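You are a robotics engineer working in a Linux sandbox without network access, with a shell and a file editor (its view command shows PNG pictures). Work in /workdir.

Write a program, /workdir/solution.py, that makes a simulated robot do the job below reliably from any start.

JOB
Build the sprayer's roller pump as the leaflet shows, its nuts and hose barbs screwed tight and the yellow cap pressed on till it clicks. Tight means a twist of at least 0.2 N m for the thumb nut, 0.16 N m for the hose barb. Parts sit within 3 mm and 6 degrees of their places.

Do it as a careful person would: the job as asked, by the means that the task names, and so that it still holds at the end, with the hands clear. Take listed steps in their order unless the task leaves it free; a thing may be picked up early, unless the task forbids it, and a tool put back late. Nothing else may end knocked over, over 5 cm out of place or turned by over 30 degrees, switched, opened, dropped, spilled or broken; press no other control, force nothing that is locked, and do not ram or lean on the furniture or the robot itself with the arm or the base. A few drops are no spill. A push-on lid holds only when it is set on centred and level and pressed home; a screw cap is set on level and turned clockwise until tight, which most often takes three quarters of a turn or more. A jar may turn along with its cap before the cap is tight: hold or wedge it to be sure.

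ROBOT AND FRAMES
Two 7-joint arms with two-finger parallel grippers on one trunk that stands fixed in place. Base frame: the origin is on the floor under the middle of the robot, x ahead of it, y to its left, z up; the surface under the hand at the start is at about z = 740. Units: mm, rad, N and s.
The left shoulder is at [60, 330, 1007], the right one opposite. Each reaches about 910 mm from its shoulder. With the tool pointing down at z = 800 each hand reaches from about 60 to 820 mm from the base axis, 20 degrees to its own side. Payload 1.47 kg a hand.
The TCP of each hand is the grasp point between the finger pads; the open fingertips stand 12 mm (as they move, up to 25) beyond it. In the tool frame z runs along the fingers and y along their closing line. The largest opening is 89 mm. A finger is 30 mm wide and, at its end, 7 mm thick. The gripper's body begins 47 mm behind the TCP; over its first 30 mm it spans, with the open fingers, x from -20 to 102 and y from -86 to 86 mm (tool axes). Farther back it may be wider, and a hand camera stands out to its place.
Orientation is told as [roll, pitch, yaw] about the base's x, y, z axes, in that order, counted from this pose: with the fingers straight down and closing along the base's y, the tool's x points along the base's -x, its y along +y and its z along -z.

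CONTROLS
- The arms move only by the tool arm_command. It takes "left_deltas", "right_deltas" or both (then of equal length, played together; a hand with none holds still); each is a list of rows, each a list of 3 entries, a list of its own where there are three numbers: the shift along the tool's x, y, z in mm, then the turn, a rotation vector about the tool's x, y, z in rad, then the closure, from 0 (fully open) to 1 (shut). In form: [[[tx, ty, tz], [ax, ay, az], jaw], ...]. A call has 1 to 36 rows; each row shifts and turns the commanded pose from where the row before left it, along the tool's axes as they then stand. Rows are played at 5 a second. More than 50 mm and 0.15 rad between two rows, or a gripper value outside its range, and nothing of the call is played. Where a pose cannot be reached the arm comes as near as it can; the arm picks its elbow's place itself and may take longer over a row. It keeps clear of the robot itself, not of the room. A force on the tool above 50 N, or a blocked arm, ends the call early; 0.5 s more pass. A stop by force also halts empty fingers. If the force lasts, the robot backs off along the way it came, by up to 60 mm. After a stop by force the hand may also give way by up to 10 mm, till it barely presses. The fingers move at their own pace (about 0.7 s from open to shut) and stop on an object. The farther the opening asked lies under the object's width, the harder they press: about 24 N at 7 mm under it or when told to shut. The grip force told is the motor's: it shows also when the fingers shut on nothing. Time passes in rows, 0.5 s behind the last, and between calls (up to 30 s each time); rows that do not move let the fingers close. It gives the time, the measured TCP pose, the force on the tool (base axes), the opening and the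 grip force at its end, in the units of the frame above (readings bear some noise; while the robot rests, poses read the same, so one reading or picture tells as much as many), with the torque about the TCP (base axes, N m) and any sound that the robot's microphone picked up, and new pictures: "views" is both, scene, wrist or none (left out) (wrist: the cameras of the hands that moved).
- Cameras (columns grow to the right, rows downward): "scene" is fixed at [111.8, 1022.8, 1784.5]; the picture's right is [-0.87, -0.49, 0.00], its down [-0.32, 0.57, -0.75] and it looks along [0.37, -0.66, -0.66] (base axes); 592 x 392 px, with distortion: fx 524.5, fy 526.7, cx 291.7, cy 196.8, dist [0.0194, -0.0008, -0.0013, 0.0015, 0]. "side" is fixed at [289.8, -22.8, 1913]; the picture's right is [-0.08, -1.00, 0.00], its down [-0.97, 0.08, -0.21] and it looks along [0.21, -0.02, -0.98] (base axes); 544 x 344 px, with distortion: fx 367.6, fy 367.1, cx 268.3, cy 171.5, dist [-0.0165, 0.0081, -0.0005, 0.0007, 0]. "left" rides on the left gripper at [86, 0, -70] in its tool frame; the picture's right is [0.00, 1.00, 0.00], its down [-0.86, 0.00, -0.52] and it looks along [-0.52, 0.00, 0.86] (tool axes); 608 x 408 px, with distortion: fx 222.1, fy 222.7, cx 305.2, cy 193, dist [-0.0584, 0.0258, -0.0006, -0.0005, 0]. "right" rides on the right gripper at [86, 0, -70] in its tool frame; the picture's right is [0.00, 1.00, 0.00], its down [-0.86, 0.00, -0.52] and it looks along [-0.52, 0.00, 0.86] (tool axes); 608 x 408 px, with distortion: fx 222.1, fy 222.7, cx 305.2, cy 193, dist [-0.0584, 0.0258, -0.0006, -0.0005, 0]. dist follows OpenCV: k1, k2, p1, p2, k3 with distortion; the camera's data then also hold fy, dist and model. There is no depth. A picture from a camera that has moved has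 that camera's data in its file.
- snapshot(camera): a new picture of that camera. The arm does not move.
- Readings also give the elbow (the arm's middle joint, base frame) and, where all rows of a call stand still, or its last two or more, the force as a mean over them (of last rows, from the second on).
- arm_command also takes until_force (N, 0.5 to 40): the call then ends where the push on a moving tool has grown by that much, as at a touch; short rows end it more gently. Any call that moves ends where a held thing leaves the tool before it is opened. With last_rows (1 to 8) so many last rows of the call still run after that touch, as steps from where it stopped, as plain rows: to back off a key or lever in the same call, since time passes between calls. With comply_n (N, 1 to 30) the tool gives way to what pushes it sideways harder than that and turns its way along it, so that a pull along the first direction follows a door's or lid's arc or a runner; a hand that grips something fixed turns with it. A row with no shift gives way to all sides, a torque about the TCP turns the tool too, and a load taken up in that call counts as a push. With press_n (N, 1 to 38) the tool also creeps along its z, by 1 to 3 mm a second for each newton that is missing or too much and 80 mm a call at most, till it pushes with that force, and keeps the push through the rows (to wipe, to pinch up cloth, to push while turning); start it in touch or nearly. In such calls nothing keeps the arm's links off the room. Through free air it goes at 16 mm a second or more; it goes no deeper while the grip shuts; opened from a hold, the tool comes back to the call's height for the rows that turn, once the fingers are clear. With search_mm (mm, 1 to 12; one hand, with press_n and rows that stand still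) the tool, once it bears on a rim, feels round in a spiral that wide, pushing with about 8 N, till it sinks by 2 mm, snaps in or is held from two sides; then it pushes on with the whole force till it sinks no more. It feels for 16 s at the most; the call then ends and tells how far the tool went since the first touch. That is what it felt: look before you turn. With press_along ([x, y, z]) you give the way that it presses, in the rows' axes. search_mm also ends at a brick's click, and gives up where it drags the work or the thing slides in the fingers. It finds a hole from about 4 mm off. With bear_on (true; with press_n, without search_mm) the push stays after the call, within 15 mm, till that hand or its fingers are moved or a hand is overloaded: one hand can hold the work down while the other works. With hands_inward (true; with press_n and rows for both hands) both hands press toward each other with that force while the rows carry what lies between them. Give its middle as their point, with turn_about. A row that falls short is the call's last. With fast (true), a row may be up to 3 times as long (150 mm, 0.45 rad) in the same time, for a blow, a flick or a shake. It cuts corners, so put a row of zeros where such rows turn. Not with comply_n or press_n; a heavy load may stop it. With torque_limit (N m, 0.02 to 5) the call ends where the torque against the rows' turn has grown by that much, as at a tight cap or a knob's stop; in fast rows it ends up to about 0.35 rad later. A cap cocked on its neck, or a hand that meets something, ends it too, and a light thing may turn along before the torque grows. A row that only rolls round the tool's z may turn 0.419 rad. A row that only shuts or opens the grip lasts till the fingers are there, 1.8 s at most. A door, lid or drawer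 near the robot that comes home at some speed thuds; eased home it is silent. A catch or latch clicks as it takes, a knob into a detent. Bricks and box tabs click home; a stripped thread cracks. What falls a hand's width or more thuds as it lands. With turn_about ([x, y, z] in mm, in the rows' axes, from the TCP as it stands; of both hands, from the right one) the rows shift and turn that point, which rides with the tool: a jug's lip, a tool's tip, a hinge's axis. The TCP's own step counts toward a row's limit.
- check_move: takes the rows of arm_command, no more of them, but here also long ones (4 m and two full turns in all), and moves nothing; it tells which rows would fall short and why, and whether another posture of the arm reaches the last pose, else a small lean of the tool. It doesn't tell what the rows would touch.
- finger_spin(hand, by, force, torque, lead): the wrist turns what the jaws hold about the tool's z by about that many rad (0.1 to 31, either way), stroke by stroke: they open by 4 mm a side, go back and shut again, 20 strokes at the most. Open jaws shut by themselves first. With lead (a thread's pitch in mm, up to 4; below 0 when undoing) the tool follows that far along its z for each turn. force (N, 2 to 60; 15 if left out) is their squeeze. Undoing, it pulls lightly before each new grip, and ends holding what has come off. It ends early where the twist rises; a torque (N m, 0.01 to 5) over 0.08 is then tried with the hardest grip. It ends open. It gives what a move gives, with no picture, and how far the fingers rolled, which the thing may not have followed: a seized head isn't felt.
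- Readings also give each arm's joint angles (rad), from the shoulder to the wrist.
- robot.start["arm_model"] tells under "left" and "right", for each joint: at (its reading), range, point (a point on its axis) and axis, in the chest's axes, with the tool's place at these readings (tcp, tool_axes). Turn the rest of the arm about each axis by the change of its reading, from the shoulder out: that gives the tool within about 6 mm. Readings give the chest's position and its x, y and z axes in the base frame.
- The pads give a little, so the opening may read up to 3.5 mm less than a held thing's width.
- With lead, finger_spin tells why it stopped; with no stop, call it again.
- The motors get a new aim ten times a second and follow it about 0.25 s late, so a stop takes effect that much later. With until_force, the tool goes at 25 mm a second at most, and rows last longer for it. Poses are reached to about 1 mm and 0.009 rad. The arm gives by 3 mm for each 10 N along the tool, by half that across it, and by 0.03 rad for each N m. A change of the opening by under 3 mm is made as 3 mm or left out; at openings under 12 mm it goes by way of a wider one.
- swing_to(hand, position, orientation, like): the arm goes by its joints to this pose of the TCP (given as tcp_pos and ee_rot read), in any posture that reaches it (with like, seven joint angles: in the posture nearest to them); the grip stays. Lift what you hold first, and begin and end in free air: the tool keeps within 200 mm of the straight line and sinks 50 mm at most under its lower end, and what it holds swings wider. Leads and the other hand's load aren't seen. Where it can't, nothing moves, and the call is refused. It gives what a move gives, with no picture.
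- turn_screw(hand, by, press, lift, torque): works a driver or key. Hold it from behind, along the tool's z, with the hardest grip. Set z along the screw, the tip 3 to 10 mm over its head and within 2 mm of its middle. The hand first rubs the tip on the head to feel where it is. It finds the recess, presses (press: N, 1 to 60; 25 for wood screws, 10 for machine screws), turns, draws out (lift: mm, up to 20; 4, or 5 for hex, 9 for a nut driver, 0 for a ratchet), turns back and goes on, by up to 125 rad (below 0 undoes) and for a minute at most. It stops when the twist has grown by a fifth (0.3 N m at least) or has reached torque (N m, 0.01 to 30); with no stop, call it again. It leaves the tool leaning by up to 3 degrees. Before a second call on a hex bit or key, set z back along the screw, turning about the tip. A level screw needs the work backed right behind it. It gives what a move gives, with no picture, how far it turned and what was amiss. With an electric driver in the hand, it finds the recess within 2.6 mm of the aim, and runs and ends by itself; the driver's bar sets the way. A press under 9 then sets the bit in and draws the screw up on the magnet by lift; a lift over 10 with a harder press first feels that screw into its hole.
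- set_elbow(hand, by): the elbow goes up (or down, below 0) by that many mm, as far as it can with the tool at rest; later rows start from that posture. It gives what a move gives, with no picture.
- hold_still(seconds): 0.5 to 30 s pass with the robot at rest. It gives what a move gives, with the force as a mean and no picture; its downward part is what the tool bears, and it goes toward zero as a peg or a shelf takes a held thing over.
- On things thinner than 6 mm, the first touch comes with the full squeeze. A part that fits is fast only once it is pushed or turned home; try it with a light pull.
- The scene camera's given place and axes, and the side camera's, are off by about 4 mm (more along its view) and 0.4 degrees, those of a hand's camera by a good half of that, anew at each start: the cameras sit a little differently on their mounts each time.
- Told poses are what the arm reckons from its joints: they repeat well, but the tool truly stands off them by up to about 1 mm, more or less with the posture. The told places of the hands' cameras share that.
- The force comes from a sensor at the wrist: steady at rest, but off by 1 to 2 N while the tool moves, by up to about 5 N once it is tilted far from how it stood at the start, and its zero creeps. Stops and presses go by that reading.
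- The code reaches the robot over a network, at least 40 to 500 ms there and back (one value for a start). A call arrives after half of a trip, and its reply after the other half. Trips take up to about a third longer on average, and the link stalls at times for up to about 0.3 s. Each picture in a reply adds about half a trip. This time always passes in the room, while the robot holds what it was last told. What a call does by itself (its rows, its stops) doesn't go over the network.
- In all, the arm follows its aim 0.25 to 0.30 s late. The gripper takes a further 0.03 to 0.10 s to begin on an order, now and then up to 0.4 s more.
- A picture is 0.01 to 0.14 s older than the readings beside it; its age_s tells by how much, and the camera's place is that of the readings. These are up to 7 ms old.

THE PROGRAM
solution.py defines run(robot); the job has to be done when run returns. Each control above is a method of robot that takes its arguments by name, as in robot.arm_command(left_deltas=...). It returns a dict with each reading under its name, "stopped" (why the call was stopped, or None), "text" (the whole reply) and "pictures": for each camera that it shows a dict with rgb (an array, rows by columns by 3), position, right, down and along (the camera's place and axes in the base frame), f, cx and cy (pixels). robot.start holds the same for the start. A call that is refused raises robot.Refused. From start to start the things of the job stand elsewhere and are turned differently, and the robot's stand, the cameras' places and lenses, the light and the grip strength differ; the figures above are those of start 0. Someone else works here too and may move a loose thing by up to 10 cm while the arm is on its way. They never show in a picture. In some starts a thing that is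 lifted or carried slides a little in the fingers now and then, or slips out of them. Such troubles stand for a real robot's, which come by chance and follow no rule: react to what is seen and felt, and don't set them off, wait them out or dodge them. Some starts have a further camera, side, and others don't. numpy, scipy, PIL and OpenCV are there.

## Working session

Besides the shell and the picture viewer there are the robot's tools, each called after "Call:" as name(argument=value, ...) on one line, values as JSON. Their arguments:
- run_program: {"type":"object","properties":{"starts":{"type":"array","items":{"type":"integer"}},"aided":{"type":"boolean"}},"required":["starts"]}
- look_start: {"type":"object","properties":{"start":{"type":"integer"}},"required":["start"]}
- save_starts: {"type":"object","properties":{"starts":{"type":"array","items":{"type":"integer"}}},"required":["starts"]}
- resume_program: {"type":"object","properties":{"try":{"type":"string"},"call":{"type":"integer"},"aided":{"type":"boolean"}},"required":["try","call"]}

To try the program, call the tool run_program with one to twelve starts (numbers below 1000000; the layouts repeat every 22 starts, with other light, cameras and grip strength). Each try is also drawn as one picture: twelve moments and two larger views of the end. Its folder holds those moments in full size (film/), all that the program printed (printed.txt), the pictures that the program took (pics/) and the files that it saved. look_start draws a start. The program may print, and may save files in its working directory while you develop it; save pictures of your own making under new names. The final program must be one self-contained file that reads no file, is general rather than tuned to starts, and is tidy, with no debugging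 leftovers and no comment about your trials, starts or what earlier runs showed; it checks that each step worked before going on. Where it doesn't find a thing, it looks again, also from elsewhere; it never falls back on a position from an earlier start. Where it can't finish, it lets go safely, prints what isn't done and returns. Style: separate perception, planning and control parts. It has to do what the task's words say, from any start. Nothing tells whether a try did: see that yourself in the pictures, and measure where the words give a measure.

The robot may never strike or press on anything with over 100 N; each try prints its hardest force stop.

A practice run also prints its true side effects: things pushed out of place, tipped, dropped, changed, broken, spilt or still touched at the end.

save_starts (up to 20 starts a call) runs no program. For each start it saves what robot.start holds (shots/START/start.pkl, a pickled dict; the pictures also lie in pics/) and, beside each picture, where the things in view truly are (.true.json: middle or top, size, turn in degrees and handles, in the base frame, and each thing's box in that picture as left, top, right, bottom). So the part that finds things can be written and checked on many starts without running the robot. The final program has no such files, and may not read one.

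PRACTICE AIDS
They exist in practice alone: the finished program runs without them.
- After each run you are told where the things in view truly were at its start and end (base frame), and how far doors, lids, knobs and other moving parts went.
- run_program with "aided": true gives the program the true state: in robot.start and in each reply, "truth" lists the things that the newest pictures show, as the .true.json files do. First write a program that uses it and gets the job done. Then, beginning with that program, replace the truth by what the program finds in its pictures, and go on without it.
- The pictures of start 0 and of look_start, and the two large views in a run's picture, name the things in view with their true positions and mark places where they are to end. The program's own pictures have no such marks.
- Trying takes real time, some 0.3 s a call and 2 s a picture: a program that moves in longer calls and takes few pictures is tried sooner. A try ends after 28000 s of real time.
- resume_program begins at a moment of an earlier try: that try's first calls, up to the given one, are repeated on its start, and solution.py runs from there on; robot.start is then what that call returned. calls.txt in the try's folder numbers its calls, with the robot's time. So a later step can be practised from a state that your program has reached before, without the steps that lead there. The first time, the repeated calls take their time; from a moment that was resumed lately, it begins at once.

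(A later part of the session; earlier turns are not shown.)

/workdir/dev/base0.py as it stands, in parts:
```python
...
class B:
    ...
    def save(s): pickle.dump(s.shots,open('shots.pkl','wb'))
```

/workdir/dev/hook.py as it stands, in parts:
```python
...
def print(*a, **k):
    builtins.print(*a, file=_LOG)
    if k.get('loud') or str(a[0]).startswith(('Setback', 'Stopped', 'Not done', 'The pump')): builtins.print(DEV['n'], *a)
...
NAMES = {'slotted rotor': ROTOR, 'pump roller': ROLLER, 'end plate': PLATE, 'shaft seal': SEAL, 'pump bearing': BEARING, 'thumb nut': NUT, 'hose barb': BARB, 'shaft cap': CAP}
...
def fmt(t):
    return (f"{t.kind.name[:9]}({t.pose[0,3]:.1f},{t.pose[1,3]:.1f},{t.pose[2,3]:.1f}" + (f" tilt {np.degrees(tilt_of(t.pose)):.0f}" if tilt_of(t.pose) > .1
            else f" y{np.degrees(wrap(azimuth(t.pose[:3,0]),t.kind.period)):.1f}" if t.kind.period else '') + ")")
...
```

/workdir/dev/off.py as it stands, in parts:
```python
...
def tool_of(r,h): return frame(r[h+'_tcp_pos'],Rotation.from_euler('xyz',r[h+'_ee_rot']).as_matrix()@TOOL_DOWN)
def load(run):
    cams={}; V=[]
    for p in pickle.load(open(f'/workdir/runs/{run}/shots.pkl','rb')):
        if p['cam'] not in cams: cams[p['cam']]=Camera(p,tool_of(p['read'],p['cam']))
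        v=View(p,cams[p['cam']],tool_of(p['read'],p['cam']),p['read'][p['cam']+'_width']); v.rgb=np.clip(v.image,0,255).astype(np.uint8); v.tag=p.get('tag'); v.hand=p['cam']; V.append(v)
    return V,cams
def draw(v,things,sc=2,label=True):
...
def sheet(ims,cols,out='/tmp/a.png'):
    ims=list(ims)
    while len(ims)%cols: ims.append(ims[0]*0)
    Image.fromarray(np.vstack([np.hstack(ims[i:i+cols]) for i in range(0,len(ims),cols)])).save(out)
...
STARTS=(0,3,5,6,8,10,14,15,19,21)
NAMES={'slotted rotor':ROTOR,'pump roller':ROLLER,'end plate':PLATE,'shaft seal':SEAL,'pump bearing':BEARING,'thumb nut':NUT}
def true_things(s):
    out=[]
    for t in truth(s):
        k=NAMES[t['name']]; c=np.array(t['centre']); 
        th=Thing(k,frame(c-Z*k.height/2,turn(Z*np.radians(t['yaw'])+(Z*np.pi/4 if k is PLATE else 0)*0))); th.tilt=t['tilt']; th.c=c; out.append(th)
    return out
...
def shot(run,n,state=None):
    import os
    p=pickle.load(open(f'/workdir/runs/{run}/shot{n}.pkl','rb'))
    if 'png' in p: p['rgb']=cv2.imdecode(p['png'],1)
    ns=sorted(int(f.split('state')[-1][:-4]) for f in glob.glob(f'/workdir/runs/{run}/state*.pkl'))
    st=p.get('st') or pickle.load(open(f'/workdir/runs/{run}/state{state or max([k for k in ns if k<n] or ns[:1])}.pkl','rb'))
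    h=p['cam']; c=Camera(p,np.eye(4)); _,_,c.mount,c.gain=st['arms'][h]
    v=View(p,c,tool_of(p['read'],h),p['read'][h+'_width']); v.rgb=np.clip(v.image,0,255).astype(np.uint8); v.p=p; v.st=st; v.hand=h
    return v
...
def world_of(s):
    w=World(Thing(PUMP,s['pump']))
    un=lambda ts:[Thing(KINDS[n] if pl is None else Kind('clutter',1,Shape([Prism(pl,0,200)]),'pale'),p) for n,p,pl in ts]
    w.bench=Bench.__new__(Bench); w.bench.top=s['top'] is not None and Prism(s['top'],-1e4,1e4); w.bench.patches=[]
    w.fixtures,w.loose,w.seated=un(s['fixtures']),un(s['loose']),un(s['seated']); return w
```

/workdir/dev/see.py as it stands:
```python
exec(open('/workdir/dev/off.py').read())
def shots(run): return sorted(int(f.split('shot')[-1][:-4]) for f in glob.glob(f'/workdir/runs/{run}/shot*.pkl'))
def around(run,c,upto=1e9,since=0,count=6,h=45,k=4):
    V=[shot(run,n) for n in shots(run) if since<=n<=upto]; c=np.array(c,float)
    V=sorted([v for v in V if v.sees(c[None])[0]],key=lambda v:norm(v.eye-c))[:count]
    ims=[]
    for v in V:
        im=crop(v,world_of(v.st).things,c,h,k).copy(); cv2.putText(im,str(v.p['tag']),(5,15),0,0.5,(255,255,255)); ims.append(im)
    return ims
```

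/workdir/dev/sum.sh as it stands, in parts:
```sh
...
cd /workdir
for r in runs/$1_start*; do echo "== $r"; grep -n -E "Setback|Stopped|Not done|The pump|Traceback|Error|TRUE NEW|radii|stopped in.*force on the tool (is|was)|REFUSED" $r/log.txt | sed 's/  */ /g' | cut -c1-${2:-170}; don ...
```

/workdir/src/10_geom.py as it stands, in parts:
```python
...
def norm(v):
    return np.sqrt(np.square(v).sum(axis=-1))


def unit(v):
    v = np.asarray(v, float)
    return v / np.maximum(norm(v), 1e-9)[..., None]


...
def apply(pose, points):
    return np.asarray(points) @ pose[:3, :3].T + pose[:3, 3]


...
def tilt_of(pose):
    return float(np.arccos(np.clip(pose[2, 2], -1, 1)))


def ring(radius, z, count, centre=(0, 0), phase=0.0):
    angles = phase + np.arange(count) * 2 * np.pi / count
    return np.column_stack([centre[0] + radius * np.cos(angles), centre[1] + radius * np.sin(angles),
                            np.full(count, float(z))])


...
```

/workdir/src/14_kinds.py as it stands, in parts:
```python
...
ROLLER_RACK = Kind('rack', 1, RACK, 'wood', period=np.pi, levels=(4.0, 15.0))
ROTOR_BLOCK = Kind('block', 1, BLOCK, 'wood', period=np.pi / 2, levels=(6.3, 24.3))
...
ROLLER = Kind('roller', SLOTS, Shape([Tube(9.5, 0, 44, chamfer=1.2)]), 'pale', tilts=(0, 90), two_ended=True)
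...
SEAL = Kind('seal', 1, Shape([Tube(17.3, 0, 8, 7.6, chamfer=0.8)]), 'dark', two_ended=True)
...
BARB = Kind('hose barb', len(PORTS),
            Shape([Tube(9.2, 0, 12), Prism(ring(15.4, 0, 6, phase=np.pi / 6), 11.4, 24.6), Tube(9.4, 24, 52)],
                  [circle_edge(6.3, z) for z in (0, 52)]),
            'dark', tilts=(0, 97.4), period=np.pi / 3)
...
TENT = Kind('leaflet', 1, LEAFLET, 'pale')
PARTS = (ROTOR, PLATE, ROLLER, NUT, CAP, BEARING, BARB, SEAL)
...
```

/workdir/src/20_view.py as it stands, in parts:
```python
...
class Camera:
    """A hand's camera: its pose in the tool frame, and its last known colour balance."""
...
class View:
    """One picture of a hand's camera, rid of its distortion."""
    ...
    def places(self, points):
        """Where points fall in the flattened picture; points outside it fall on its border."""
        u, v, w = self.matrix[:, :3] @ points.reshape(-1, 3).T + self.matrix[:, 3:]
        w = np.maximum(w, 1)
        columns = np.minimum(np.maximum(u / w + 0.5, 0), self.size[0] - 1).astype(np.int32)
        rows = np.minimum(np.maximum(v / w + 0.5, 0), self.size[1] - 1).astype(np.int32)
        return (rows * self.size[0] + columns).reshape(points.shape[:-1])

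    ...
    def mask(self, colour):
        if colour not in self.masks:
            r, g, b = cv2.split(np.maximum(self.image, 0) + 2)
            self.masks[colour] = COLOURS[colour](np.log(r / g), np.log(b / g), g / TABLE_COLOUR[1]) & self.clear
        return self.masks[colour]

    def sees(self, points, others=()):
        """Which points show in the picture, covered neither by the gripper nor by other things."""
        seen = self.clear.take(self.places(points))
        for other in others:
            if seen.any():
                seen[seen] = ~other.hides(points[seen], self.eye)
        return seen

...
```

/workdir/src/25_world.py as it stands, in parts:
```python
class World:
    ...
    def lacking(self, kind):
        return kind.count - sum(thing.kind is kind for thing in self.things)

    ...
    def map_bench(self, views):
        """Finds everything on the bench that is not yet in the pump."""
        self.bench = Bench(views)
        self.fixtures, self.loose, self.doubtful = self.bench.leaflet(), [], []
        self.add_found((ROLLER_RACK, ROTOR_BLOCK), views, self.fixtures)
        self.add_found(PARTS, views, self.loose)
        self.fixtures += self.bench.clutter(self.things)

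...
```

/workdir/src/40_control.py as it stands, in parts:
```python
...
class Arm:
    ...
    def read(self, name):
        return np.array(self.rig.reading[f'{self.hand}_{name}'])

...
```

View /tmp/a.png

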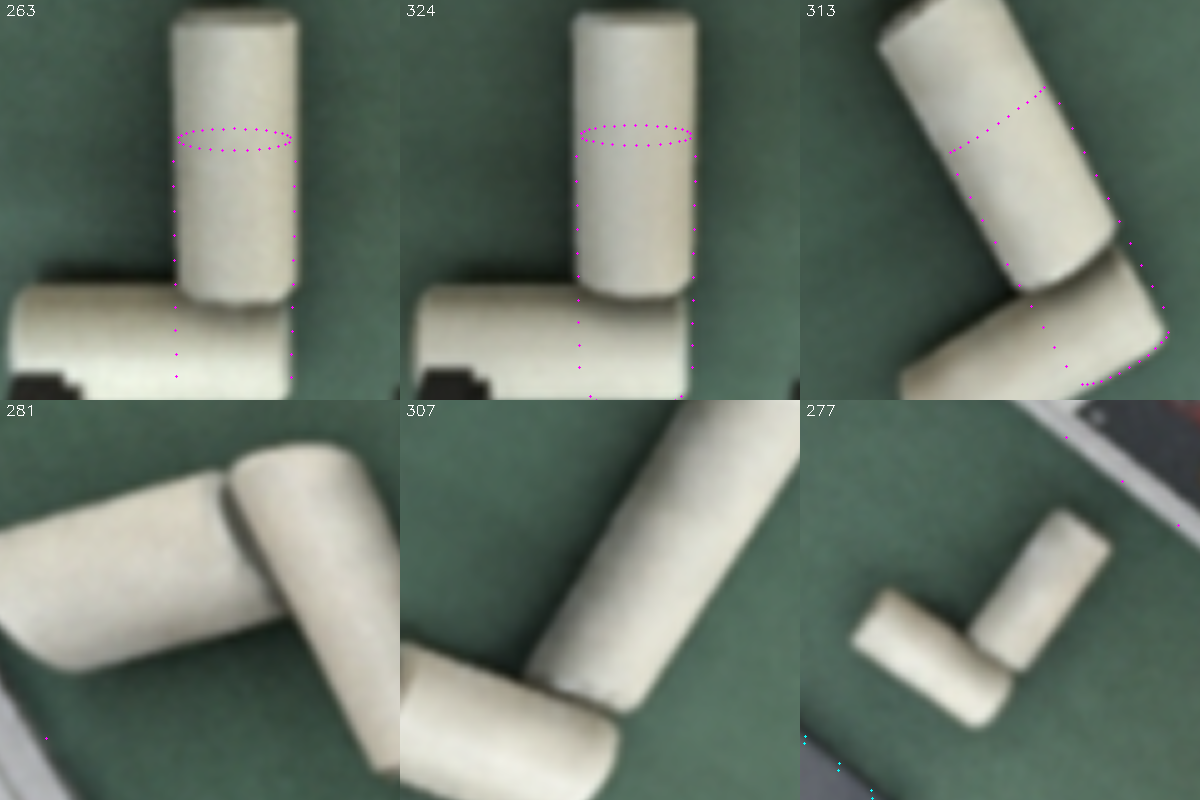

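```bash
cd /workdir; f=runs/028_start40/log.txt; grep -n -B2 "shifted in" $f | grep "# held" | sed 's/  */ /g' | cut -c1-220; n=$(grep -n "fell short" $f | head -1 | cut -d: -f1); sed -n $((n-12)),$((n+16))p $f | sed 's/  */ /g'| cut -c1-200; grep -B8 "barb is not where" $f | sed 's/  */ /g'| cut -c1-200; grep "# held" $f | sed 's/  */ /g' | awk '{print $3,$4}' | tr '\n' ' ' | cut -c1-100
```

```text
157- # held 149 rolle | [-0.03 -0.01 -0. ] [ 0. 0. -0.] 0.33 | [ 0.34 -0.01 -0.64] [ 0. 1.1 -0. ] 0.33 true [ 0.99 0.43 -0.11] tilt 1
212- # held 217 rolle | [-0.17 -0.07 -0. ] [ 0. -0. 0.] 0.25 | [ 0.38 -0.04 -1.19] [ 0. -0.2 -0. ] 0.29 true [ 1.38 0.71 -0.73] tilt 2
331- # held 334 rolle | [-0.34 0.02 -0. ] [-0. -0. -0.] 0.28 | [-0.52 -0.03 0.07] [ 0. -1.8 0. ] 0.32 true [-0.68 0.49 -0.21] tilt 1
467- # held 495 rolle | [-0.26 -0.06 -0.01] [ 0. 0. -0.] 0.31 | [-0.42 -0.06 -0.1 ] [ 0. 0.8 -0. ] 0.26 true [0.85 0.41 0.5 ] tilt 1
849- # held 852 thumb | [ 0.12 -0.06 0.01] [-0. -0. 0.] 0.21 | [-0.07 -0.06 0.28] [-0. -1.4 -0. ] 0.23 true [ 1.14 0.16 -1.38] tilt 2
1077- # held 1092 hose | [-0.12 -0.04 -0.01] [-0. 0. 0.] 0.27 | [ 0.72 -0.06 -1.19] [-0. -0.4 -0.1] 0.27
1214- # held 1235 hose | [ 0.21 -0.06 0.05] [ 0. -0. -0.3] 0.27 | [0.7 0.05 1.33] [-0.1 10.1 -0. ] 0.35
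1260- # held 1296 hose | [-0.32 0. -0.01] [0. 0. 0.1] 0.32 | [ 0.55 -0.04 -1.2 ] [ 0. -0.1 0.1] 0.27
209 r arm_c 1 t437 [446.2 11.7 855.1] F [ 0.2 0. -0.4] w 32.5 g 0.0 tw -0.01 
 # A 210 roller(443.2,13.1,740.1) 0.58 moved [-2.95 1.35 0.06] err [-2.84 1.05 0.06] tilt 0 yaw -148.0
211 r arm_c 3 t439 [443.2 13.1 817.1] F [ 0. 0.1 -0.4] w 32.5 g 0.0 tw -0.00 
212 r arm_c 6 {'until_force': 4.0} t441 [443.2 13. 795. ] F [0. 0.3 0. ] w 32.5 g 0.0 tw -0.00 
213 r arm_c 1 t442 [443.3 13.1 795.3] F [-0.1 0.3 0. ] w 18.8 g 20.3 tw -0.01 
214 r arm_c 5 t444 [443.1 13.3 825.4] F [ 0.1 0.2 -0.6] w 18.8 g 20.3 tw -0.01 
215 r arm_c 4 t446 [443.6 13. 885.5] F [ 0.3 0.2 -0.6] w 18.8 g 20.7 tw -0.01 
216 r swing t448 [577.1 25.4 916.5] F [-0.2 0.1 -0.4] w 18.8 g 20.7 tw -0.02 
 # held 217 rolle | [-0.17 -0.07 -0. ] [ 0. -0. 0.] 0.25 | [ 0.38 -0.04 -1.19] [ 0. -0.2 -0. ] 0.29 true [ 1.38 0.71 -0.73] tilt 2
Setback: the roller has shifted in the fingers.
218 r swing t451 [389.8 40.5 884.7] F [ 0.3 0.4 -0.6] w 18.8 g 20.2 tw -0.00 
219 r arm_c 4 t452 [392.8 44.2 831.5] F [-0.7 0.1 17. ] w 18.4 g 20.3 tw -0.00 
Setback: the right arm did not get there: it fell short.
220 r arm_c 8 t455 [390.6 40.8 876. ] F [ 0. 0.1 -0.6] w 18.4 g 20.2 tw -0.02 
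Setback: the right arm did not get there: it fell short.
221 r arm_c 8 t457 [390. 41. 931.] F [ 0. 0.3 -0.5] w 18.4 g 20.1 tw -0.02 
222 r swing t459 [355.3 74.5 859.6] F [ 0. 0.2 -0.5] w 18.4 g 20.3 tw -0.02 
223 r arm_c 3 t460 [355. 75.1 820.7] F [ 0. 0.4 -0.3] w 18.4 g 20.2 tw -0.01 
224 r arm_c 13 {'until_force': 3} t463 [355.1 75. 793. ] F [ 0.3 0.4 -0.2] w 18.4 g 19.8 tw -0.01 
225 r arm_c 1 t464 [355.1 75. 793. ] F [0.4 0.2 0. ] w 30.8 g 0.0 tw -0.01 
226 r arm_c 5 t466 [354.3 75.1 843.6] F [ 0.2 0.3 -0.1] w 30.8 g 0.1 tw -0.01 
== state 226 next roller 15
227 r swing t469 [380.8 -97.2 960.3] F [ 0.4 0. -0.1] w 30.8 g 0.0 tw -0.02 
228 r arm_c 1 t471 [380.7 -97.3 960.3] F [ 0.4 -0.2 0. ] w 88.4 g 0.2 tw -0.02 
230 r swing t474 [ 380.7 -377.3 960.2] F [ 0.5 -0.1 -0.3] w 88.4 g 0.0 tw -0.02 
232 r swing t477 [ 549.3 -378.3 960.6] F [ 0.5 0. -0.2] w 88.4 g 0.0 tw -0.02 
234 r swing t479 [ 710. -348.2 960.6] F [ 0.2 -0.2 -0.4] w 88.4 g 0.2 tw -0.01 
236 r swing t482 [711. -88.4 961.2] F [ 0.4 -0.5 -0.2] w 88.4 g 0.0 tw -0.01 
238 r swing t485 [ 551.1 -127.3 960.6] F [ 0.5 -0.2 -0.3] w 88.4 g 0.1 tw -0.02 
1031 r arm_c 5 t2171 [ 674.6 -225.3 838.5] F [-0.9 -0.7 -0.8] w 30.4 g 0.2 tw -0.02 
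== state 1031 next hose barb 3
 # plan right hose barb(669.6,-203.7,740.0 y-15.2) lean 0 face 15 open 33/19 cost 0.9 -> 0
1032 r arm_c 3 t2173 [ 674.5 -225.1 884.8] F [-1.1 -0.9 -0.9] w 30.4 g 0.1 tw -0.03 
1033 r swing t2176 [ 669.4 -204.2 885.6] F [-0.1 0.2 -0.1] w 30.4 g 0.0 tw 0.00 
1034 r arm_c 3 t2178 [ 669.4 -204.1 853.4] F [ 0.1 -0.2 -0.1] w 30.4 g 0.1 tw -0.00 
1035 r arm_c 1 t2179 [ 669.3 -204.1 853.2] F [ 0. -0.3 -0.2] w 33.2 g 0.0 tw -0.00 
 # A 1036 hose barb(670.0,-202.0,740.1 y-22.8) 0.32 moved [0.37 1.71 0.02]
Setback: the hose barb is not where it was.
53 rotor 55 rotor 75 rolle 77 rolle 99 rolle 101 rolle 123 rolle 125 rolle 147 rolle 149 rolle 217 r
```

```bash
cd /workdir; for s in 35 36 37 39 40 41 42 43 44; do echo "== $s"; grep -E "# touch|lack" runs/028_start$s/log.txt | sed 's/.*# touch //; s/.*lack/lack/' | awk '/^lack/{printf "%s; ", $0; next} {printf "%s%s ", substr($1,1,2), $NF}'; echo; grep -E "TRUE NEW" runs/028_start$s/log.txt | awk '$NF>20' | sed 's/.*NEW //' | tr '\n' ';'; echo; done
```

```text
== 35
lack {}; ro1.3 ro0.2 ro0.4 ro0.5 ro-0.0 ro-0.0 ro0.1 ro0.3 ro0.2 en-0.0 th0.6 th0.6 th0.9 th0.8 se0.7 be0.9 ho2.3 ho1.7 ca2.8 

== 36
lack {}; ro0.2 ro-0.8 ro-0.6 ro-0.3 ro-0.8 ro-1.0 ro-0.9 ro-0.7 ro-0.7 en-0.6 lack {}; th-0.4 th0.2 th-0.6 th-0.2 se-0.5 be-0.2 ho0.9 ho1.3 ca0.7 

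== 37
lack {}; ro0.1 ro-0.8 ro-0.7 ro-0.4 ro-1.2 ro-0.3 ro-0.2 ro-0.4 lack {}; lack {}; lack {}; ro-1.1 lack {}; en-1.0 lack {}; th-0.3 th-0.1 th0.1 th-0.2 se-0.6 be0.0 ho0.4 ho1.1 lack {}; ca1.5 
243 pump roller [703.0, -183.0, 750.0] 90;315 pump roller [762.0, -88.0, 750.0] 90;383 pump roller [482.0, -107.0, 750.0] 90;456 pump roller [633.0, 0.0, 792.0] 180;
== 39
lack {}; ro0.4 ro-0.4 ro-0.6 ro-0.8 ro-0.9 ro-0.3 lack {}; ro-1.2 ro-0.5 ro-0.5 en-0.3 th0.0 th-0.0 th-0.5 th-0.3 se-0.3 be-0.2 ho1.3 ho0.4 ca1.6 
200 pump roller [765.0, -246.0, 750.0] 90;347 pump roller [624.0, 77.0, 792.0] 180;
== 40
lack {'roller': 2}; ro0.3 ro-0.4 ro-0.4 ro-0.5 lack {'roller': 3}; lack {'roller': 2}; ro-0.1 ro-1.4 lack {'roller': 2}; ro-0.2 lack {'roller': 1}; lack {'roller': 2}; ro-0.2 ro-0.4 en-0.4 th-0.2 th-0.1 th-0.2 lack {}; th0.2 se-0.1 be0.1 lack {}; lack {}; ho0.3 lack {}; lack {}; ho1.0 ca1.6 

== 41
lack {}; ro0.2 ro-1.0 ro-0.6 ro-0.7 ro-0.8 lack {}; ro-1.0 ro-0.8 ro-0.6 ro-1.0 en-1.6 th-0.8 th-0.5 th0.0 th-0.1 lack {}; se-0.3 be-0.2 ho1.2 ho0.4 ca1.3 
176 pump roller [417.0, -318.0, 750.0] 90;331 pump roller [673.0, 26.0, 792.0] 180;
== 42
lack {}; ro0.6 ro-0.6 ro-0.1 ro-0.0 ro-0.4 ro-0.2 ro-0.7 ro-0.7 ro-0.6 en-0.5 th-0.0 th-0.3 th0.4 lack {}; th-0.2 se-0.4 be0.5 lack {}; ho1.0 ho0.8 ca1.7 
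597 thumb nut [485.0, 185.0, 753.0] 90;
== 43
lack {}; ro0.8 ro-0.3 ro-0.1 ro-1.0 ro-0.5 ro-0.5 ro-0.4 ro-0.7 ro-0.4 en-0.6 th0.2 th-0.4 th0.2 th-0.0 se-0.5 be0.3 ho0.8 ho1.6 ca1.7 

== 44
lack {}; ro1.0 ro0.7 lack {}; ro-0.7 ro-0.7 ro-0.4 ro-1.5 ro0.3 ro-0.6 lack {}; ro-0.3 en0.1 lack {}; th-0.3 th-0.3 th0.2 th-0.2 se0.8 be0.9 ho1.2 ho1.2 ca1.0 
100 pump roller [422.0, -191.0, 750.0] 90;304 pump roller [600.0, -33.0, 792.0] 180;322 pump roller [420.0, -179.0, 750.0] 90;395 pump roller [624.0, -24.0, 792.0] 180;
```

```bash
cd /workdir; cat > /tmp/v.py <<'E'
exec(open('/workdir/dev/see.py').read())
ims=[]
for r,n in (('028_start40',217),('028_start40',210),('028_start40',229),('028_start40',1036),('028_start40',852),('028_start39',67)):
    if n not in shots(r): n=min(shots(r),key=lambda k:abs(k-n))
    v=shot(r,n); ims.append(draw(v,world_of(v.st).things,1,False)); print(r,n,v.hand,v.camera.gain,v.p['rgb'].mean())
sheet(ims,2)
E
python /tmp/v.py
```

```text
028_start40 217 right [0.96 0.94 0.97] 105.3873328388373
028_start40 210 right [0.9  0.88 0.92] 91.39223614336085
028_start40 229 right [0.93 0.89 0.94] 93.35011932404541
028_start40 1036 right [0.99 0.98 1.01] 96.41580398606811
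028_start40 852 right [0.91 0.89 0.93] 105.0343835999312
028_start39 68 left [0.95 0.94 0.93] 101.22479145166838
```

View /tmp/a.png

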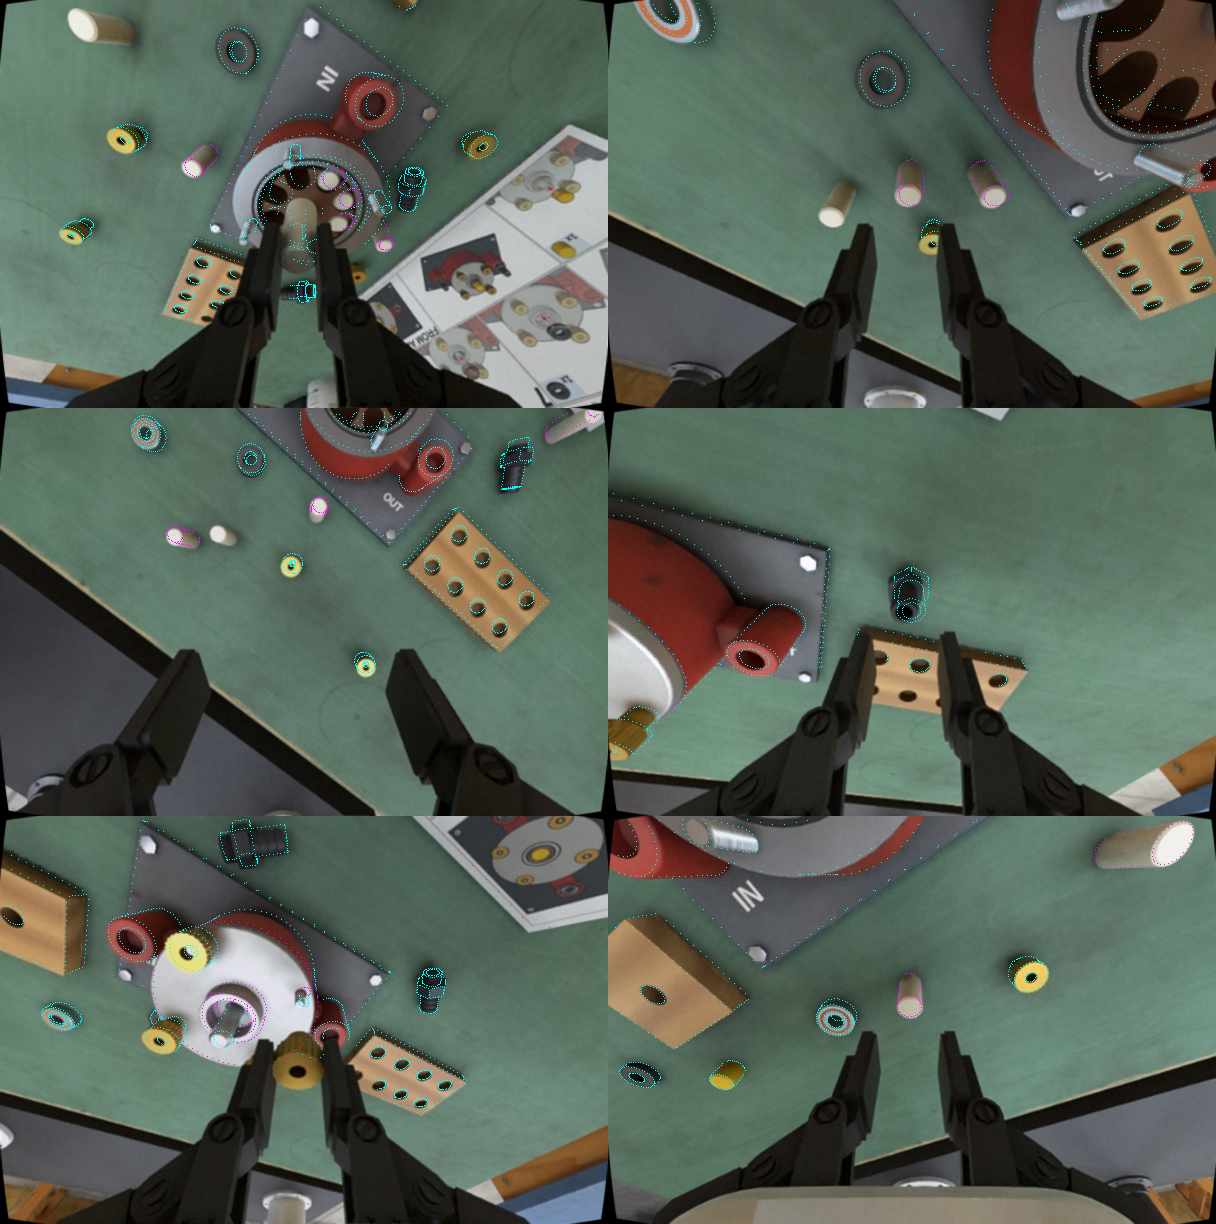

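```bash
cd /workdir; cat dev/surv.py dev/truth.py; ls shots | head -50 | tr '\n' ' '; ls runs | tr '\n' ' '; du -sh runs; df -h . | tail -1
```

```text
exec(open('/workdir/dev/see.py').read())
import os
def survey_views(s):
    """views of the survey with calibrated mounts, and the pump"""
    if os.path.exists(f'/workdir/runs/016_start{s}/state42.pkl'):
        V=[shot(f'016_start{s}',n) for n in shots(f'016_start{s}')]; return V,Thing(PUMP,V[0].st['pump'])
    V,c=load(f'006_start{s}')
    pump=detect([PUMP],V[:2],[])[0][1]
    for h in ('right','left'):
        pump.pose[2,3]=TABLE
        fit([pump],resting_spread(pump,height=0.05),[v for v in V if v.hand==h and v.tag=='calib'],spans=(7,5,4,3,2,1.5,1.5),camera=c[h])
    for v in V: v.remount()
    return V[2:],pump
ALL=[s for s in range(22) if s!=20]
def pack(w):
    p=lambda ts:[(t.kind.name,t.pose,t.kind.shape.solids[0].plan if t.kind.name=='clutter' else None) for t in ts]
    return dict(pump=w.pump.pose,top=w.bench.top.plan,fixtures=p(w.fixtures),loose=p(w.loose),seated=p(w.seated))
def top_view(V,w,k=0.4):
    xs,ys=np.meshgrid(np.arange(1100,300,-1/k),np.arange(750,-750,-1/k),indexing='ij')
    P=np.dstack([xs,ys,xs*0+TABLE]); im=np.zeros(xs.shape+(3,),np.uint8); best=np.zeros(xs.shape)
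    for v in V:
        pl=v.places(P); ok=v.clear.take(pl); q=unit(v.eye-P)[...,2]*ok
        m=q>best; im[m]=v.rgb.reshape(-1,3)[pl][m]; best[m]=q[m]
    px=lambda p:np.stack([(750-p[...,1])*k,(1100-p[...,0])*k],-1).astype(np.int32)
    for t in w.things:
        cv2.polylines(im,[cv2.convexHull(px(t.corners))],True,(255,0,255) if t in w.fixtures else (0,255,255),1)
    cv2.polylines(im,[px(w.bench.top.plan)],True,(255,255,0),1)
    return im
if __name__=='__main__':
  _detect=detect
  for s in eval(sys.argv[1]):
    V,pump=survey_views(s); w=World(pump); SC=[]
    def detect(*a,**k):
        r=_detect(*a,**k); SC.extend(r); return r
    t0=time.time(); w.map_bench(V); dt=time.time()-t0
    pickle.dump(pack(w),open(f'/workdir/dev/worlds/{s}.pkl','wb'))
    im=top_view(V,w); cv2.putText(im,str(s),(5,310),0,0.8,(255,255,255),2); Image.fromarray(im).save(f'/tmp/top{s}.png')
    out=[]
    for t in true_things(s):
        m=min([x for x in w.loose if x.kind is t.kind],key=lambda x:norm(x.middle-t.c),default=None)
        if not m or norm(m.middle-t.c)>3.2: out.append(f'{t.kind.name} true {t.c} got {fmt(m) if m else None}')
    print(s,'%.0fs'%dt,{k.name:w.lacking(k) for k in PARTS if w.lacking(k)},'low:',[fmt(t,sc) for sc,t in SC if t in w.things and sc<1.3],'unused:',[fmt(t,sc) for sc,t in SC if t not in w.things],out,flush=True)
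import json,glob,numpy as np
def truth(s):
    th={}
    for f in sorted(glob.glob(f'/workdir/shots/{s}/pics/*.true.json')):
        for t in json.load(open(f))['things']: th[(t['name'],tuple(t['centre']))]=t
    return list(th.values())
0 1 10 11 12 13 14 15 16 17 18 19 2 20 21 3 4 5 6 7 8 9 003_start5 004_start0 005_start0 006_start0 006_start10 006_start14 006_start15 006_start19 006_start21 006_start3 006_start5 006_start6 006_start8 007_start14 008_start14 009_start14 010_start14 011_start14 012_start14 013_start14 014_start14 015_start14 016_start1 016_start11 016_start12 016_start13 016_start16 016_start17 016_start18 016_start2 016_start20 016_start4 016_start7 016_start9 017_start14 018_start22 018_start33 019_start33 020_start33 021_start33 022_start33 023_start33 024_start33 025_start23 025_start24 025_start25 025_start26 025_start27 025_start28 026_start29 026_start30 026_start31 026_start32 026_start34 027_start31 028_start35 028_start36 028_start37 028_start38 028_start39 028_start40 028_start41 028_start42 028_start43 028_start44 4.0G	runs
/dev/vda        252G  5.5G   76G   7% /
```

Call:
save_starts(starts=[100,101,102,103,104,105,106,107,108,109,110,111,112,113,114,115,116,117,118,119])

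```text
shots/100: start.pkl, pics/000_scene.true.json, pics/000_right.true.json, pics/000_left.true.json, pics/000_side.true.json
shots/101: start.pkl, pics/000_scene.true.json, pics/000_right.true.json, pics/000_left.true.json, pics/000_side.true.json
shots/102: start.pkl, pics/000_scene.true.json, pics/000_right.true.json, pics/000_left.true.json, pics/000_side.true.json
shots/103: start.pkl, pics/000_scene.true.json, pics/000_right.true.json, pics/000_left.true.json, pics/000_side.true.json
shots/104: start.pkl, pics/000_scene.true.json, pics/000_right.true.json, pics/000_left.true.json, pics/000_side.true.json
shots/105: start.pkl, pics/000_scene.true.json, pics/000_right.true.json, pics/000_left.true.json, pics/000_side.true.json
shots/106: start.pkl, pics/000_scene.true.json, pics/000_right.true.json, pics/000_left.true.json, pics/000_side.true.json
shots/107: start.pkl, pics/000_scene.true.json, pics/000_right.true.json, pics/000_left.true.json, pics/000_side.true.json
shots/108: start.pkl, pics/000_scene.true.json, pics/000_right.true.json, pics/000_left.true.json, pics/000_side.true.json
shots/109: start.pkl, pics/000_scene.true.json, pics/000_right.true.json, pics/000_left.true.json, pics/000_side.true.json
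shots/110: start.pkl, pics/000_scene.true.json, pics/000_right.true.json, pics/000_left.true.json, pics/000_side.true.json
shots/111: start.pkl, pics/000_scene.true.json, pics/000_right.true.json, pics/000_left.true.json, pics/000_side.true.json
shots/112: start.pkl, pics/000_scene.true.json, pics/000_right.true.json, pics/000_left.true.json, pics/000_side.true.json
shots/113: start.pkl, pics/000_scene.true.json, pics/000_right.true.json, pics/000_left.true.json, pics/000_side.true.json
shots/114: start.pkl, pics/000_scene.true.json, pics/000_right.true.json, pics/000_left.true.json, pics/000_side.true.json
shots/115: start.pkl, pics/000_scene.true.json, pics/000_right.true.json, pics/000_left.true.json, pics/000_side.true.json
shots/116: start.pkl, pics/000_scene.true.json, pics/000_right.true.json, pics/000_left.true.json, pics/000_side.true.json
shots/117: start.pkl, pics/000_scene.true.json, pics/000_right.true.json, pics/000_left.true.json, pics/000_side.true.json
shots/118: start.pkl, pics/000_scene.true.json, pics/000_right.true.json, pics/000_left.true.json, pics/000_side.true.json
shots/119: start.pkl, pics/000_scene.true.json, pics/000_right.true.json, pics/000_left.true.json, pics/000_side.true.json
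```

Call:
save_starts(starts=[120,121,122,123,124,125,126,127,128,129,130,131,132,133,134,135,136,137,138,139])

```text
shots/120: start.pkl, pics/000_scene.true.json, pics/000_right.true.json, pics/000_left.true.json, pics/000_side.true.json
shots/121: start.pkl, pics/000_scene.true.json, pics/000_right.true.json, pics/000_left.true.json, pics/000_side.true.json
shots/122: start.pkl, pics/000_scene.true.json, pics/000_right.true.json, pics/000_left.true.json, pics/000_side.true.json
shots/123: start.pkl, pics/000_scene.true.json, pics/000_right.true.json, pics/000_left.true.json, pics/000_side.true.json
shots/124: start.pkl, pics/000_scene.true.json, pics/000_right.true.json, pics/000_left.true.json, pics/000_side.true.json
shots/125: start.pkl, pics/000_scene.true.json, pics/000_right.true.json, pics/000_left.true.json, pics/000_side.true.json
shots/126: start.pkl, pics/000_scene.true.json, pics/000_right.true.json, pics/000_left.true.json, pics/000_side.true.json
shots/127: start.pkl, pics/000_scene.true.json, pics/000_right.true.json, pics/000_left.true.json, pics/000_side.true.json
shots/128: start.pkl, pics/000_scene.true.json, pics/000_right.true.json, pics/000_left.true.json, pics/000_side.true.json
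shots/129: start.pkl, pics/000_scene.true.json, pics/000_right.true.json, pics/000_left.true.json, pics/000_side.true.json
shots/130: start.pkl, pics/000_scene.true.json, pics/000_right.true.json, pics/000_left.true.json, pics/000_side.true.json
shots/131: start.pkl, pics/000_scene.true.json, pics/000_right.true.json, pics/000_left.true.json, pics/000_side.true.json
shots/132: start.pkl, pics/000_scene.true.json, pics/000_right.true.json, pics/000_left.true.json, pics/000_side.true.json
shots/133: start.pkl, pics/000_scene.true.json, pics/000_right.true.json, pics/000_left.true.json, pics/000_side.true.json
shots/134: start.pkl, pics/000_scene.true.json, pics/000_right.true.json, pics/000_left.true.json, pics/000_side.true.json
shots/135: start.pkl, pics/000_scene.true.json, pics/000_right.true.json, pics/000_left.true.json, pics/000_side.true.json
shots/136: start.pkl, pics/000_scene.true.json, pics/000_right.true.json, pics/000_left.true.json, pics/000_side.true.json
shots/137: start.pkl, pics/000_scene.true.json, pics/000_right.true.json, pics/000_left.true.json, pics/000_side.true.json
shots/138: start.pkl, pics/000_scene.true.json, pics/000_right.true.json, pics/000_left.true.json, pics/000_side.true.json
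shots/139: start.pkl, pics/000_scene.true.json, pics/000_right.true.json, pics/000_left.true.json, pics/000_side.true.json
```

Call:
save_starts(starts=[140,141,142,143,144,145,146,147,148,149,150,151,152,153,154,155,156,157,158,40])

```text
shots/140: start.pkl, pics/000_scene.true.json, pics/000_right.true.json, pics/000_left.true.json, pics/000_side.true.json
shots/141: start.pkl, pics/000_scene.true.json, pics/000_right.true.json, pics/000_left.true.json, pics/000_side.true.json
shots/142: start.pkl, pics/000_scene.true.json, pics/000_right.true.json, pics/000_left.true.json, pics/000_side.true.json
shots/143: start.pkl, pics/000_scene.true.json, pics/000_right.true.json, pics/000_left.true.json, pics/000_side.true.json
shots/144: start.pkl, pics/000_scene.true.json, pics/000_right.true.json, pics/000_left.true.json, pics/000_side.true.json
shots/145: start.pkl, pics/000_scene.true.json, pics/000_right.true.json, pics/000_left.true.json, pics/000_side.true.json
shots/146: start.pkl, pics/000_scene.true.json, pics/000_right.true.json, pics/000_left.true.json, pics/000_side.true.json
shots/147: start.pkl, pics/000_scene.true.json, pics/000_right.true.json, pics/000_left.true.json, pics/000_side.true.json
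shots/148: start.pkl, pics/000_scene.true.json, pics/000_right.true.json, pics/000_left.true.json, pics/000_side.true.json
shots/149: start.pkl, pics/000_scene.true.json, pics/000_right.true.json, pics/000_left.true.json, pics/000_side.true.json
shots/150: start.pkl, pics/000_scene.true.json, pics/000_right.true.json, pics/000_left.true.json, pics/000_side.true.json
shots/151: start.pkl, pics/000_scene.true.json, pics/000_right.true.json, pics/000_left.true.json, pics/000_side.true.json
shots/152: start.pkl, pics/000_scene.true.json, pics/000_right.true.json, pics/000_left.true.json, pics/000_side.true.json
shots/153: start.pkl, pics/000_scene.true.json, pics/000_right.true.json, pics/000_left.true.json, pics/000_side.true.json
shots/154: start.pkl, pics/000_scene.true.json, pics/000_right.true.json, pics/000_left.true.json, pics/000_side.true.json
shots/155: start.pkl, pics/000_scene.true.json, pics/000_right.true.json, pics/000_left.true.json, pics/000_side.true.json
shots/156: start.pkl, pics/000_scene.true.json, pics/000_right.true.json, pics/000_left.true.json, pics/000_side.true.json
shots/157: start.pkl, pics/000_scene.true.json, pics/000_right.true.json, pics/000_left.true.json, pics/000_side.true.json
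shots/158: start.pkl, pics/000_scene.true.json, pics/000_right.true.json, pics/000_left.true.json, pics/000_side.true.json
shots/40: start.pkl, pics/000_scene.true.json, pics/000_right.true.json, pics/000_left.true.json, pics/000_side.true.json
```

```bash
cd /workdir; cat > dev/light.py <<'E'
exec(open('/workdir/dev/see.py').read())
def start_views(s):
    st=pickle.load(open(f'/workdir/shots/{s}/start.pkl','rb')); V=[]
    for h in ('left','right'):
        p=st['pictures'][h]; t=tool_of(st,h); v=View(p,Camera(p,t),t,st[h+'_width']); v.rgb=np.clip(v.image,0,255).astype(np.uint8); v.p=p; v.hand=h; V.append(v)
    return V
LS=list(range(22))+[40]+list(range(100,159))
if __name__=='__main__':
  rows=[]
  for s in LS:
    V=start_views(s); T=true_things(s); vals=[]; 
    for v in V:
        for t in T:
            if t.kind is ROLLER and t.tilt<5 and t.c[2]<763:
                d=unit((v.eye-t.c)*[1,1,0]); 
                if unit(v.eye-t.c)[2]<0.85:
                    P=t.c+d*9.5-8*Z
                    if v.sees(P[None])[0]:
                        r,g,b=v.image.reshape(-1,3)[v.places(P[None])[0]]+2; vals.append((np.log(r/g),np.log(b/g),g/118))
    vals=np.array(vals).reshape(-1,3); sharp=[]; noise=[]
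    for v in V:
        g=v.p['rgb'][...,1].astype(np.float32); tb=cv2.erode(v.mask('table').astype(np.uint8),np.ones((9,9)))>0
        noise.append(np.std((g-cv2.blur(g,(3,3)))[tb])); gm=np.hypot(*np.gradient(cv2.GaussianBlur(g,(0,0),.5))); gb=np.hypot(*np.gradient(cv2.GaussianBlur(g,(0,0),2))); m=gb>np.percentile(gb,98); sharp.append(np.percentile(gm[m]/gb[m],85))
    rows.append([s,*(np.percentile(vals[:,2],[15,50]) if len(vals) else [9,9]),*(np.median(vals[:,:2],0) if len(vals) else [9,9]),V[0].camera.gain[1],V[1].camera.gain[1],*noise,*sharp])
  rows=np.array(rows); np.save('/tmp/light.npy',rows)
  names='side15 side50 red blue gainL gainR noiseL noiseR sharpL sharpR'.split()
  for k,n in enumerate(names):
    o=rows[np.argsort(rows[:,k+1])]; o=o[o[:,k+1]<9]; print(n,'low',[(int(r[0]),round(r[k+1],2)) for r in o[:6].tolist()],'med %.2f'%np.median(o[:,k+1]),'high',[(int(r[0]),round(r[k+1],2)) for r in o[-4:].tolist()])
  print(rows[rows[:,0]==40])
E
python dev/light.py
```

```text
Traceback (most recent call last):
  File "/workdir/dev/light.py", line 11, in <module>
    V=start_views(s); T=true_things(s); vals=[];
                        ~~~~~~~~~~~^^^
  File "<string>", line 37, in true_things
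KeyError: 'hose barb'
```

```bash
cd /workdir; sed -i "s/'thumb nut':NUT}/'thumb nut':NUT,'hose barb':BARB,'shaft cap':CAP}/" dev/off.py; python dev/light.py
```

```text
side15 low [(40, 0.74), (148, 0.77), (150, 0.82), (118, 0.84), (136, 0.85), (5, 0.86)] med 1.00 high [(131, 1.12), (133, 1.12), (142, 1.12), (102, 1.2)]
side50 low [(40, 0.78), (107, 0.94), (101, 0.95), (128, 0.96), (141, 0.98), (115, 0.99)] med 1.11 high [(110, 1.2), (102, 1.22), (131, 1.25), (122, 1.25)]
red low [(130, -0.06), (13, -0.03), (158, -0.03), (1, -0.03), (147, -0.03), (102, -0.03)] med -0.01 high [(133, 0.0), (142, 0.0), (121, 0.0), (155, 0.01)]
blue low [(40, -0.15), (155, -0.14), (106, -0.13), (11, -0.12), (135, -0.12), (142, -0.12)] med -0.10 high [(152, -0.08), (105, -0.08), (6, -0.08), (128, -0.08)]
gainL low [(144, 0.7), (137, 0.78), (109, 0.79), (6, 0.79), (13, 0.81), (121, 0.81)] med 0.95 high [(122, 1.11), (136, 1.11), (11, 1.19), (143, 1.19)]
gainR low [(149, 0.69), (16, 0.75), (133, 0.77), (5, 0.79), (152, 0.79), (119, 0.79)] med 0.92 high [(132, 1.07), (19, 1.08), (131, 1.08), (102, 1.12)]
noiseL low [(111, 0.64), (16, 0.7), (101, 0.7), (126, 0.72), (129, 0.73), (145, 0.75)] med 1.22 high [(20, 2.0), (152, 2.01), (6, 2.02), (146, 2.1)]
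noiseR low [(141, 0.7), (127, 0.72), (105, 0.74), (148, 0.75), (129, 0.76), (2, 0.77)] med 1.14 high [(8, 2.02), (119, 2.09), (118, 2.13), (156, 2.23)]
sharpL low [(136, 1.93), (1, 1.94), (40, 1.97), (119, 1.98), (16, 2.01), (111, 2.01)] med 2.42 high [(109, 2.86), (157, 2.94), (127, 2.97), (141, 2.98)]
sharpR low [(146, 1.85), (148, 1.97), (2, 1.98), (126, 2.02), (153, 2.03), (114, 2.08)] med 2.45 high [(156, 2.86), (16, 2.86), (112, 2.89), (139, 2.94)]
[[40.    0.74  0.78 -0.02 -0.15  0.98  0.94  0.97  1.38  1.97  2.45]]
```

```bash
cd /workdir; cat > dev/maps.py <<'E'
exec(open('/workdir/dev/see.py').read())
import re,os
def surveys(pat):
    out=[]
    for d in sorted(sum([glob.glob(f'/workdir/runs/{p}') for p in pat.split(',')],[])):
        run=os.path.basename(d); a=None; m=False
        for l in open(d+'/log.txt'):
            if l.startswith('== state'):
                n=int(l.split()[2])
                if m and n-a>30: out.append((run,a,n))
                a=n; m=False
            elif '# map' in l: m=True
    return out
def load_survey(run,a,b):
    st=pickle.load(open(f'/workdir/runs/{run}/state{b}.pkl','rb')); V=[]; T={}; cams={}
    for n in [n for n in shots(run) if a<n<=b][:20]:
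        p=pickle.load(open(f'/workdir/runs/{run}/shot{n}.pkl','rb')); p['rgb']=cv2.imdecode(p['png'],1); h=p['cam']
        if h not in cams: cams[h]=c=Camera(p,np.eye(4)); _,_,c.mount,c.gain=st['arms'][h]
        v=View(p,cams[h],tool_of(p['read'],h),p['read'][h+'_width']); v.rgb=np.clip(v.image,0,255).astype(np.uint8); v.p=p; v.st=st; v.hand=h; V.append(v)
        for t in p['truth'] or []:
            for k in [k for k in T if k[0]==t['name'] and norm(np.subtract(k[1],t['centre']))<4]: del T[k]
            T[(t['name'],tuple(t['centre']))]=t
    w=world_of(st); w.fixtures,w.loose=[],[]
    return V,w,[t for t in T.values() if t['name'] in NAMES]
def check(key):
    global detect
    V,w,T=load_survey(*key); SC=[]; _d=detect
    def detect(*a,**k):
        r=_d(*a,**k); SC.extend(r); return r
    t0=time.process_time(); w.map_bench(V); dt=time.process_time()-t0; detect=_d; out=[]; errs=[]
    for t in T:
        k=NAMES[t['name']]; c=np.array(t['centre'])
        if any(x.kind is k and norm(x.middle-c)<8 for x in w.seated): continue
        m=min([x for x in w.loose if x.kind is k],key=lambda x:norm(x.middle-c),default=None); e=norm(m.middle-c) if m else 99
        errs.append(min(e,5))
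        if e>3.2 or abs(np.degrees(tilt_of(m.pose))-t['tilt'])%(180 if k.two_ended else 999)%168>12: out.append(f"{k.name} true {c} {t['tilt']} got {fmt(m) if e<40 else None}")
    return ' '.join(map(str,[key[0][1:],key[1],'%.0fs e%.1f'%(dt,np.mean(errs or [0])),{k.name:w.lacking(k) for k in PARTS+(ROLLER_RACK,ROTOR_BLOCK,TENT) if w.lacking(k)} or '',[fmt(t,sc) for sc,t in SC if t in w.things and sc<1.15] or '',
        ('unused',[fmt(t,sc) for sc,t in SC if t not in w.things and sc>0.9]) if any(t not in w.things and sc>0.9 for sc,t in SC) else '',out or '']))
if __name__=='__main__':
    from multiprocessing import Pool
    cv2.setNumThreads(1)
    keys=surveys(sys.argv[1]); keys=eval(sys.argv[2]) if len(sys.argv)>2 else keys
    with Pool(2) as p:
        for r in p.imap(check,keys): print(r,flush=True)
E
cat > /tmp/h.py <<'E'
__name__='x'
exec(open('/workdir/dev/maps.py').read())
print(len(surveys('025*,026*,027*,028*')))
for key in [('028_start40',0,42),('028_start39',0,42),('028_start35',0,42)]:
    key=[k for k in surveys(key[0])][0]
    V,w,T=load_survey(*key); vals=[]; 
    w2=world_of(V[0].st); D={}
    for th in w2.loose+[w2.pump]:
        if th.kind in (BARB,SEAL):
            for v in V:
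                P=apply(th.pose,th.kind.spots[0][1]); P=P[v.sees(P,[w2.pump])]
                D.setdefault(th.kind.name,[]).append(v.image.reshape(-1,3)[v.places(P)])
    for t in T:
        if t['name']=='pump roller' and t['tilt']<5:
            for v in V:
                P=np.array(t['centre'])+np.vstack([ring(5,z,6) for z in (-16,-8,0,8)]); P=P[v.sees(P,[w2.pump])]
                D.setdefault('roller',[]).append(v.image.reshape(-1,3)[v.places(P)])
    for n,x in D.items():
        r,g,b=(np.vstack(x)+2).T; q=lambda a:np.percentile(a,[3,15,50,85,97]).round(2)
        print(key[0],n[:6],q(np.log(r/g)),q(np.log(b/g)),q(g/118))
E
OMP_NUM_THREADS=1 python /tmp/h.py
```

```text
86
028_start40 hose b [-0.23 -0.09 -0.02  0.02  0.06] [-0.14 -0.05  0.06  0.09  0.11] [0.16 0.24 0.36 0.55 0.76]
028_start40 seal [-0.23 -0.04  0.03  0.05  0.06] [-0.15 -0.06 -0.02 -0.    0.01] [0.23 0.43 0.7  0.77 0.81]
028_start40 roller [-0.02 -0.    0.03  0.11  0.19] [-0.37 -0.28 -0.16 -0.07 -0.  ] [0.58 0.75 1.02 1.57 1.91]
028_start39 seal [-0.14 -0.03  0.03  0.05  0.07] [-0.11 -0.06 -0.03 -0.02  0.01] [0.2  0.37 0.68 0.76 0.8 ]
028_start39 hose b [-0.16 -0.05 -0.01  0.02  0.06] [-0.13 -0.02  0.06  0.09  0.12] [0.12 0.26 0.39 0.56 0.77]
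028_start39 roller [-0.03 -0.01  0.02  0.06  0.13] [-0.31 -0.22 -0.14 -0.08 -0.06] [0.76 0.92 1.17 1.61 1.99]
028_start35 hose b [-0.18 -0.08 -0.03 -0.    0.04] [-0.19 -0.03  0.06  0.09  0.12] [0.15 0.27 0.44 0.58 0.81]
028_start35 seal [-0.09 -0.02  0.03  0.04  0.06] [-0.13 -0.08 -0.05 -0.03 -0.01] [0.23 0.4  0.66 0.75 0.83]
028_start35 roller [-0.04 -0.02  0.01  0.06  0.12] [-0.3  -0.21 -0.11 -0.06 -0.03] [0.74 0.91 1.15 1.58 2.03]
```

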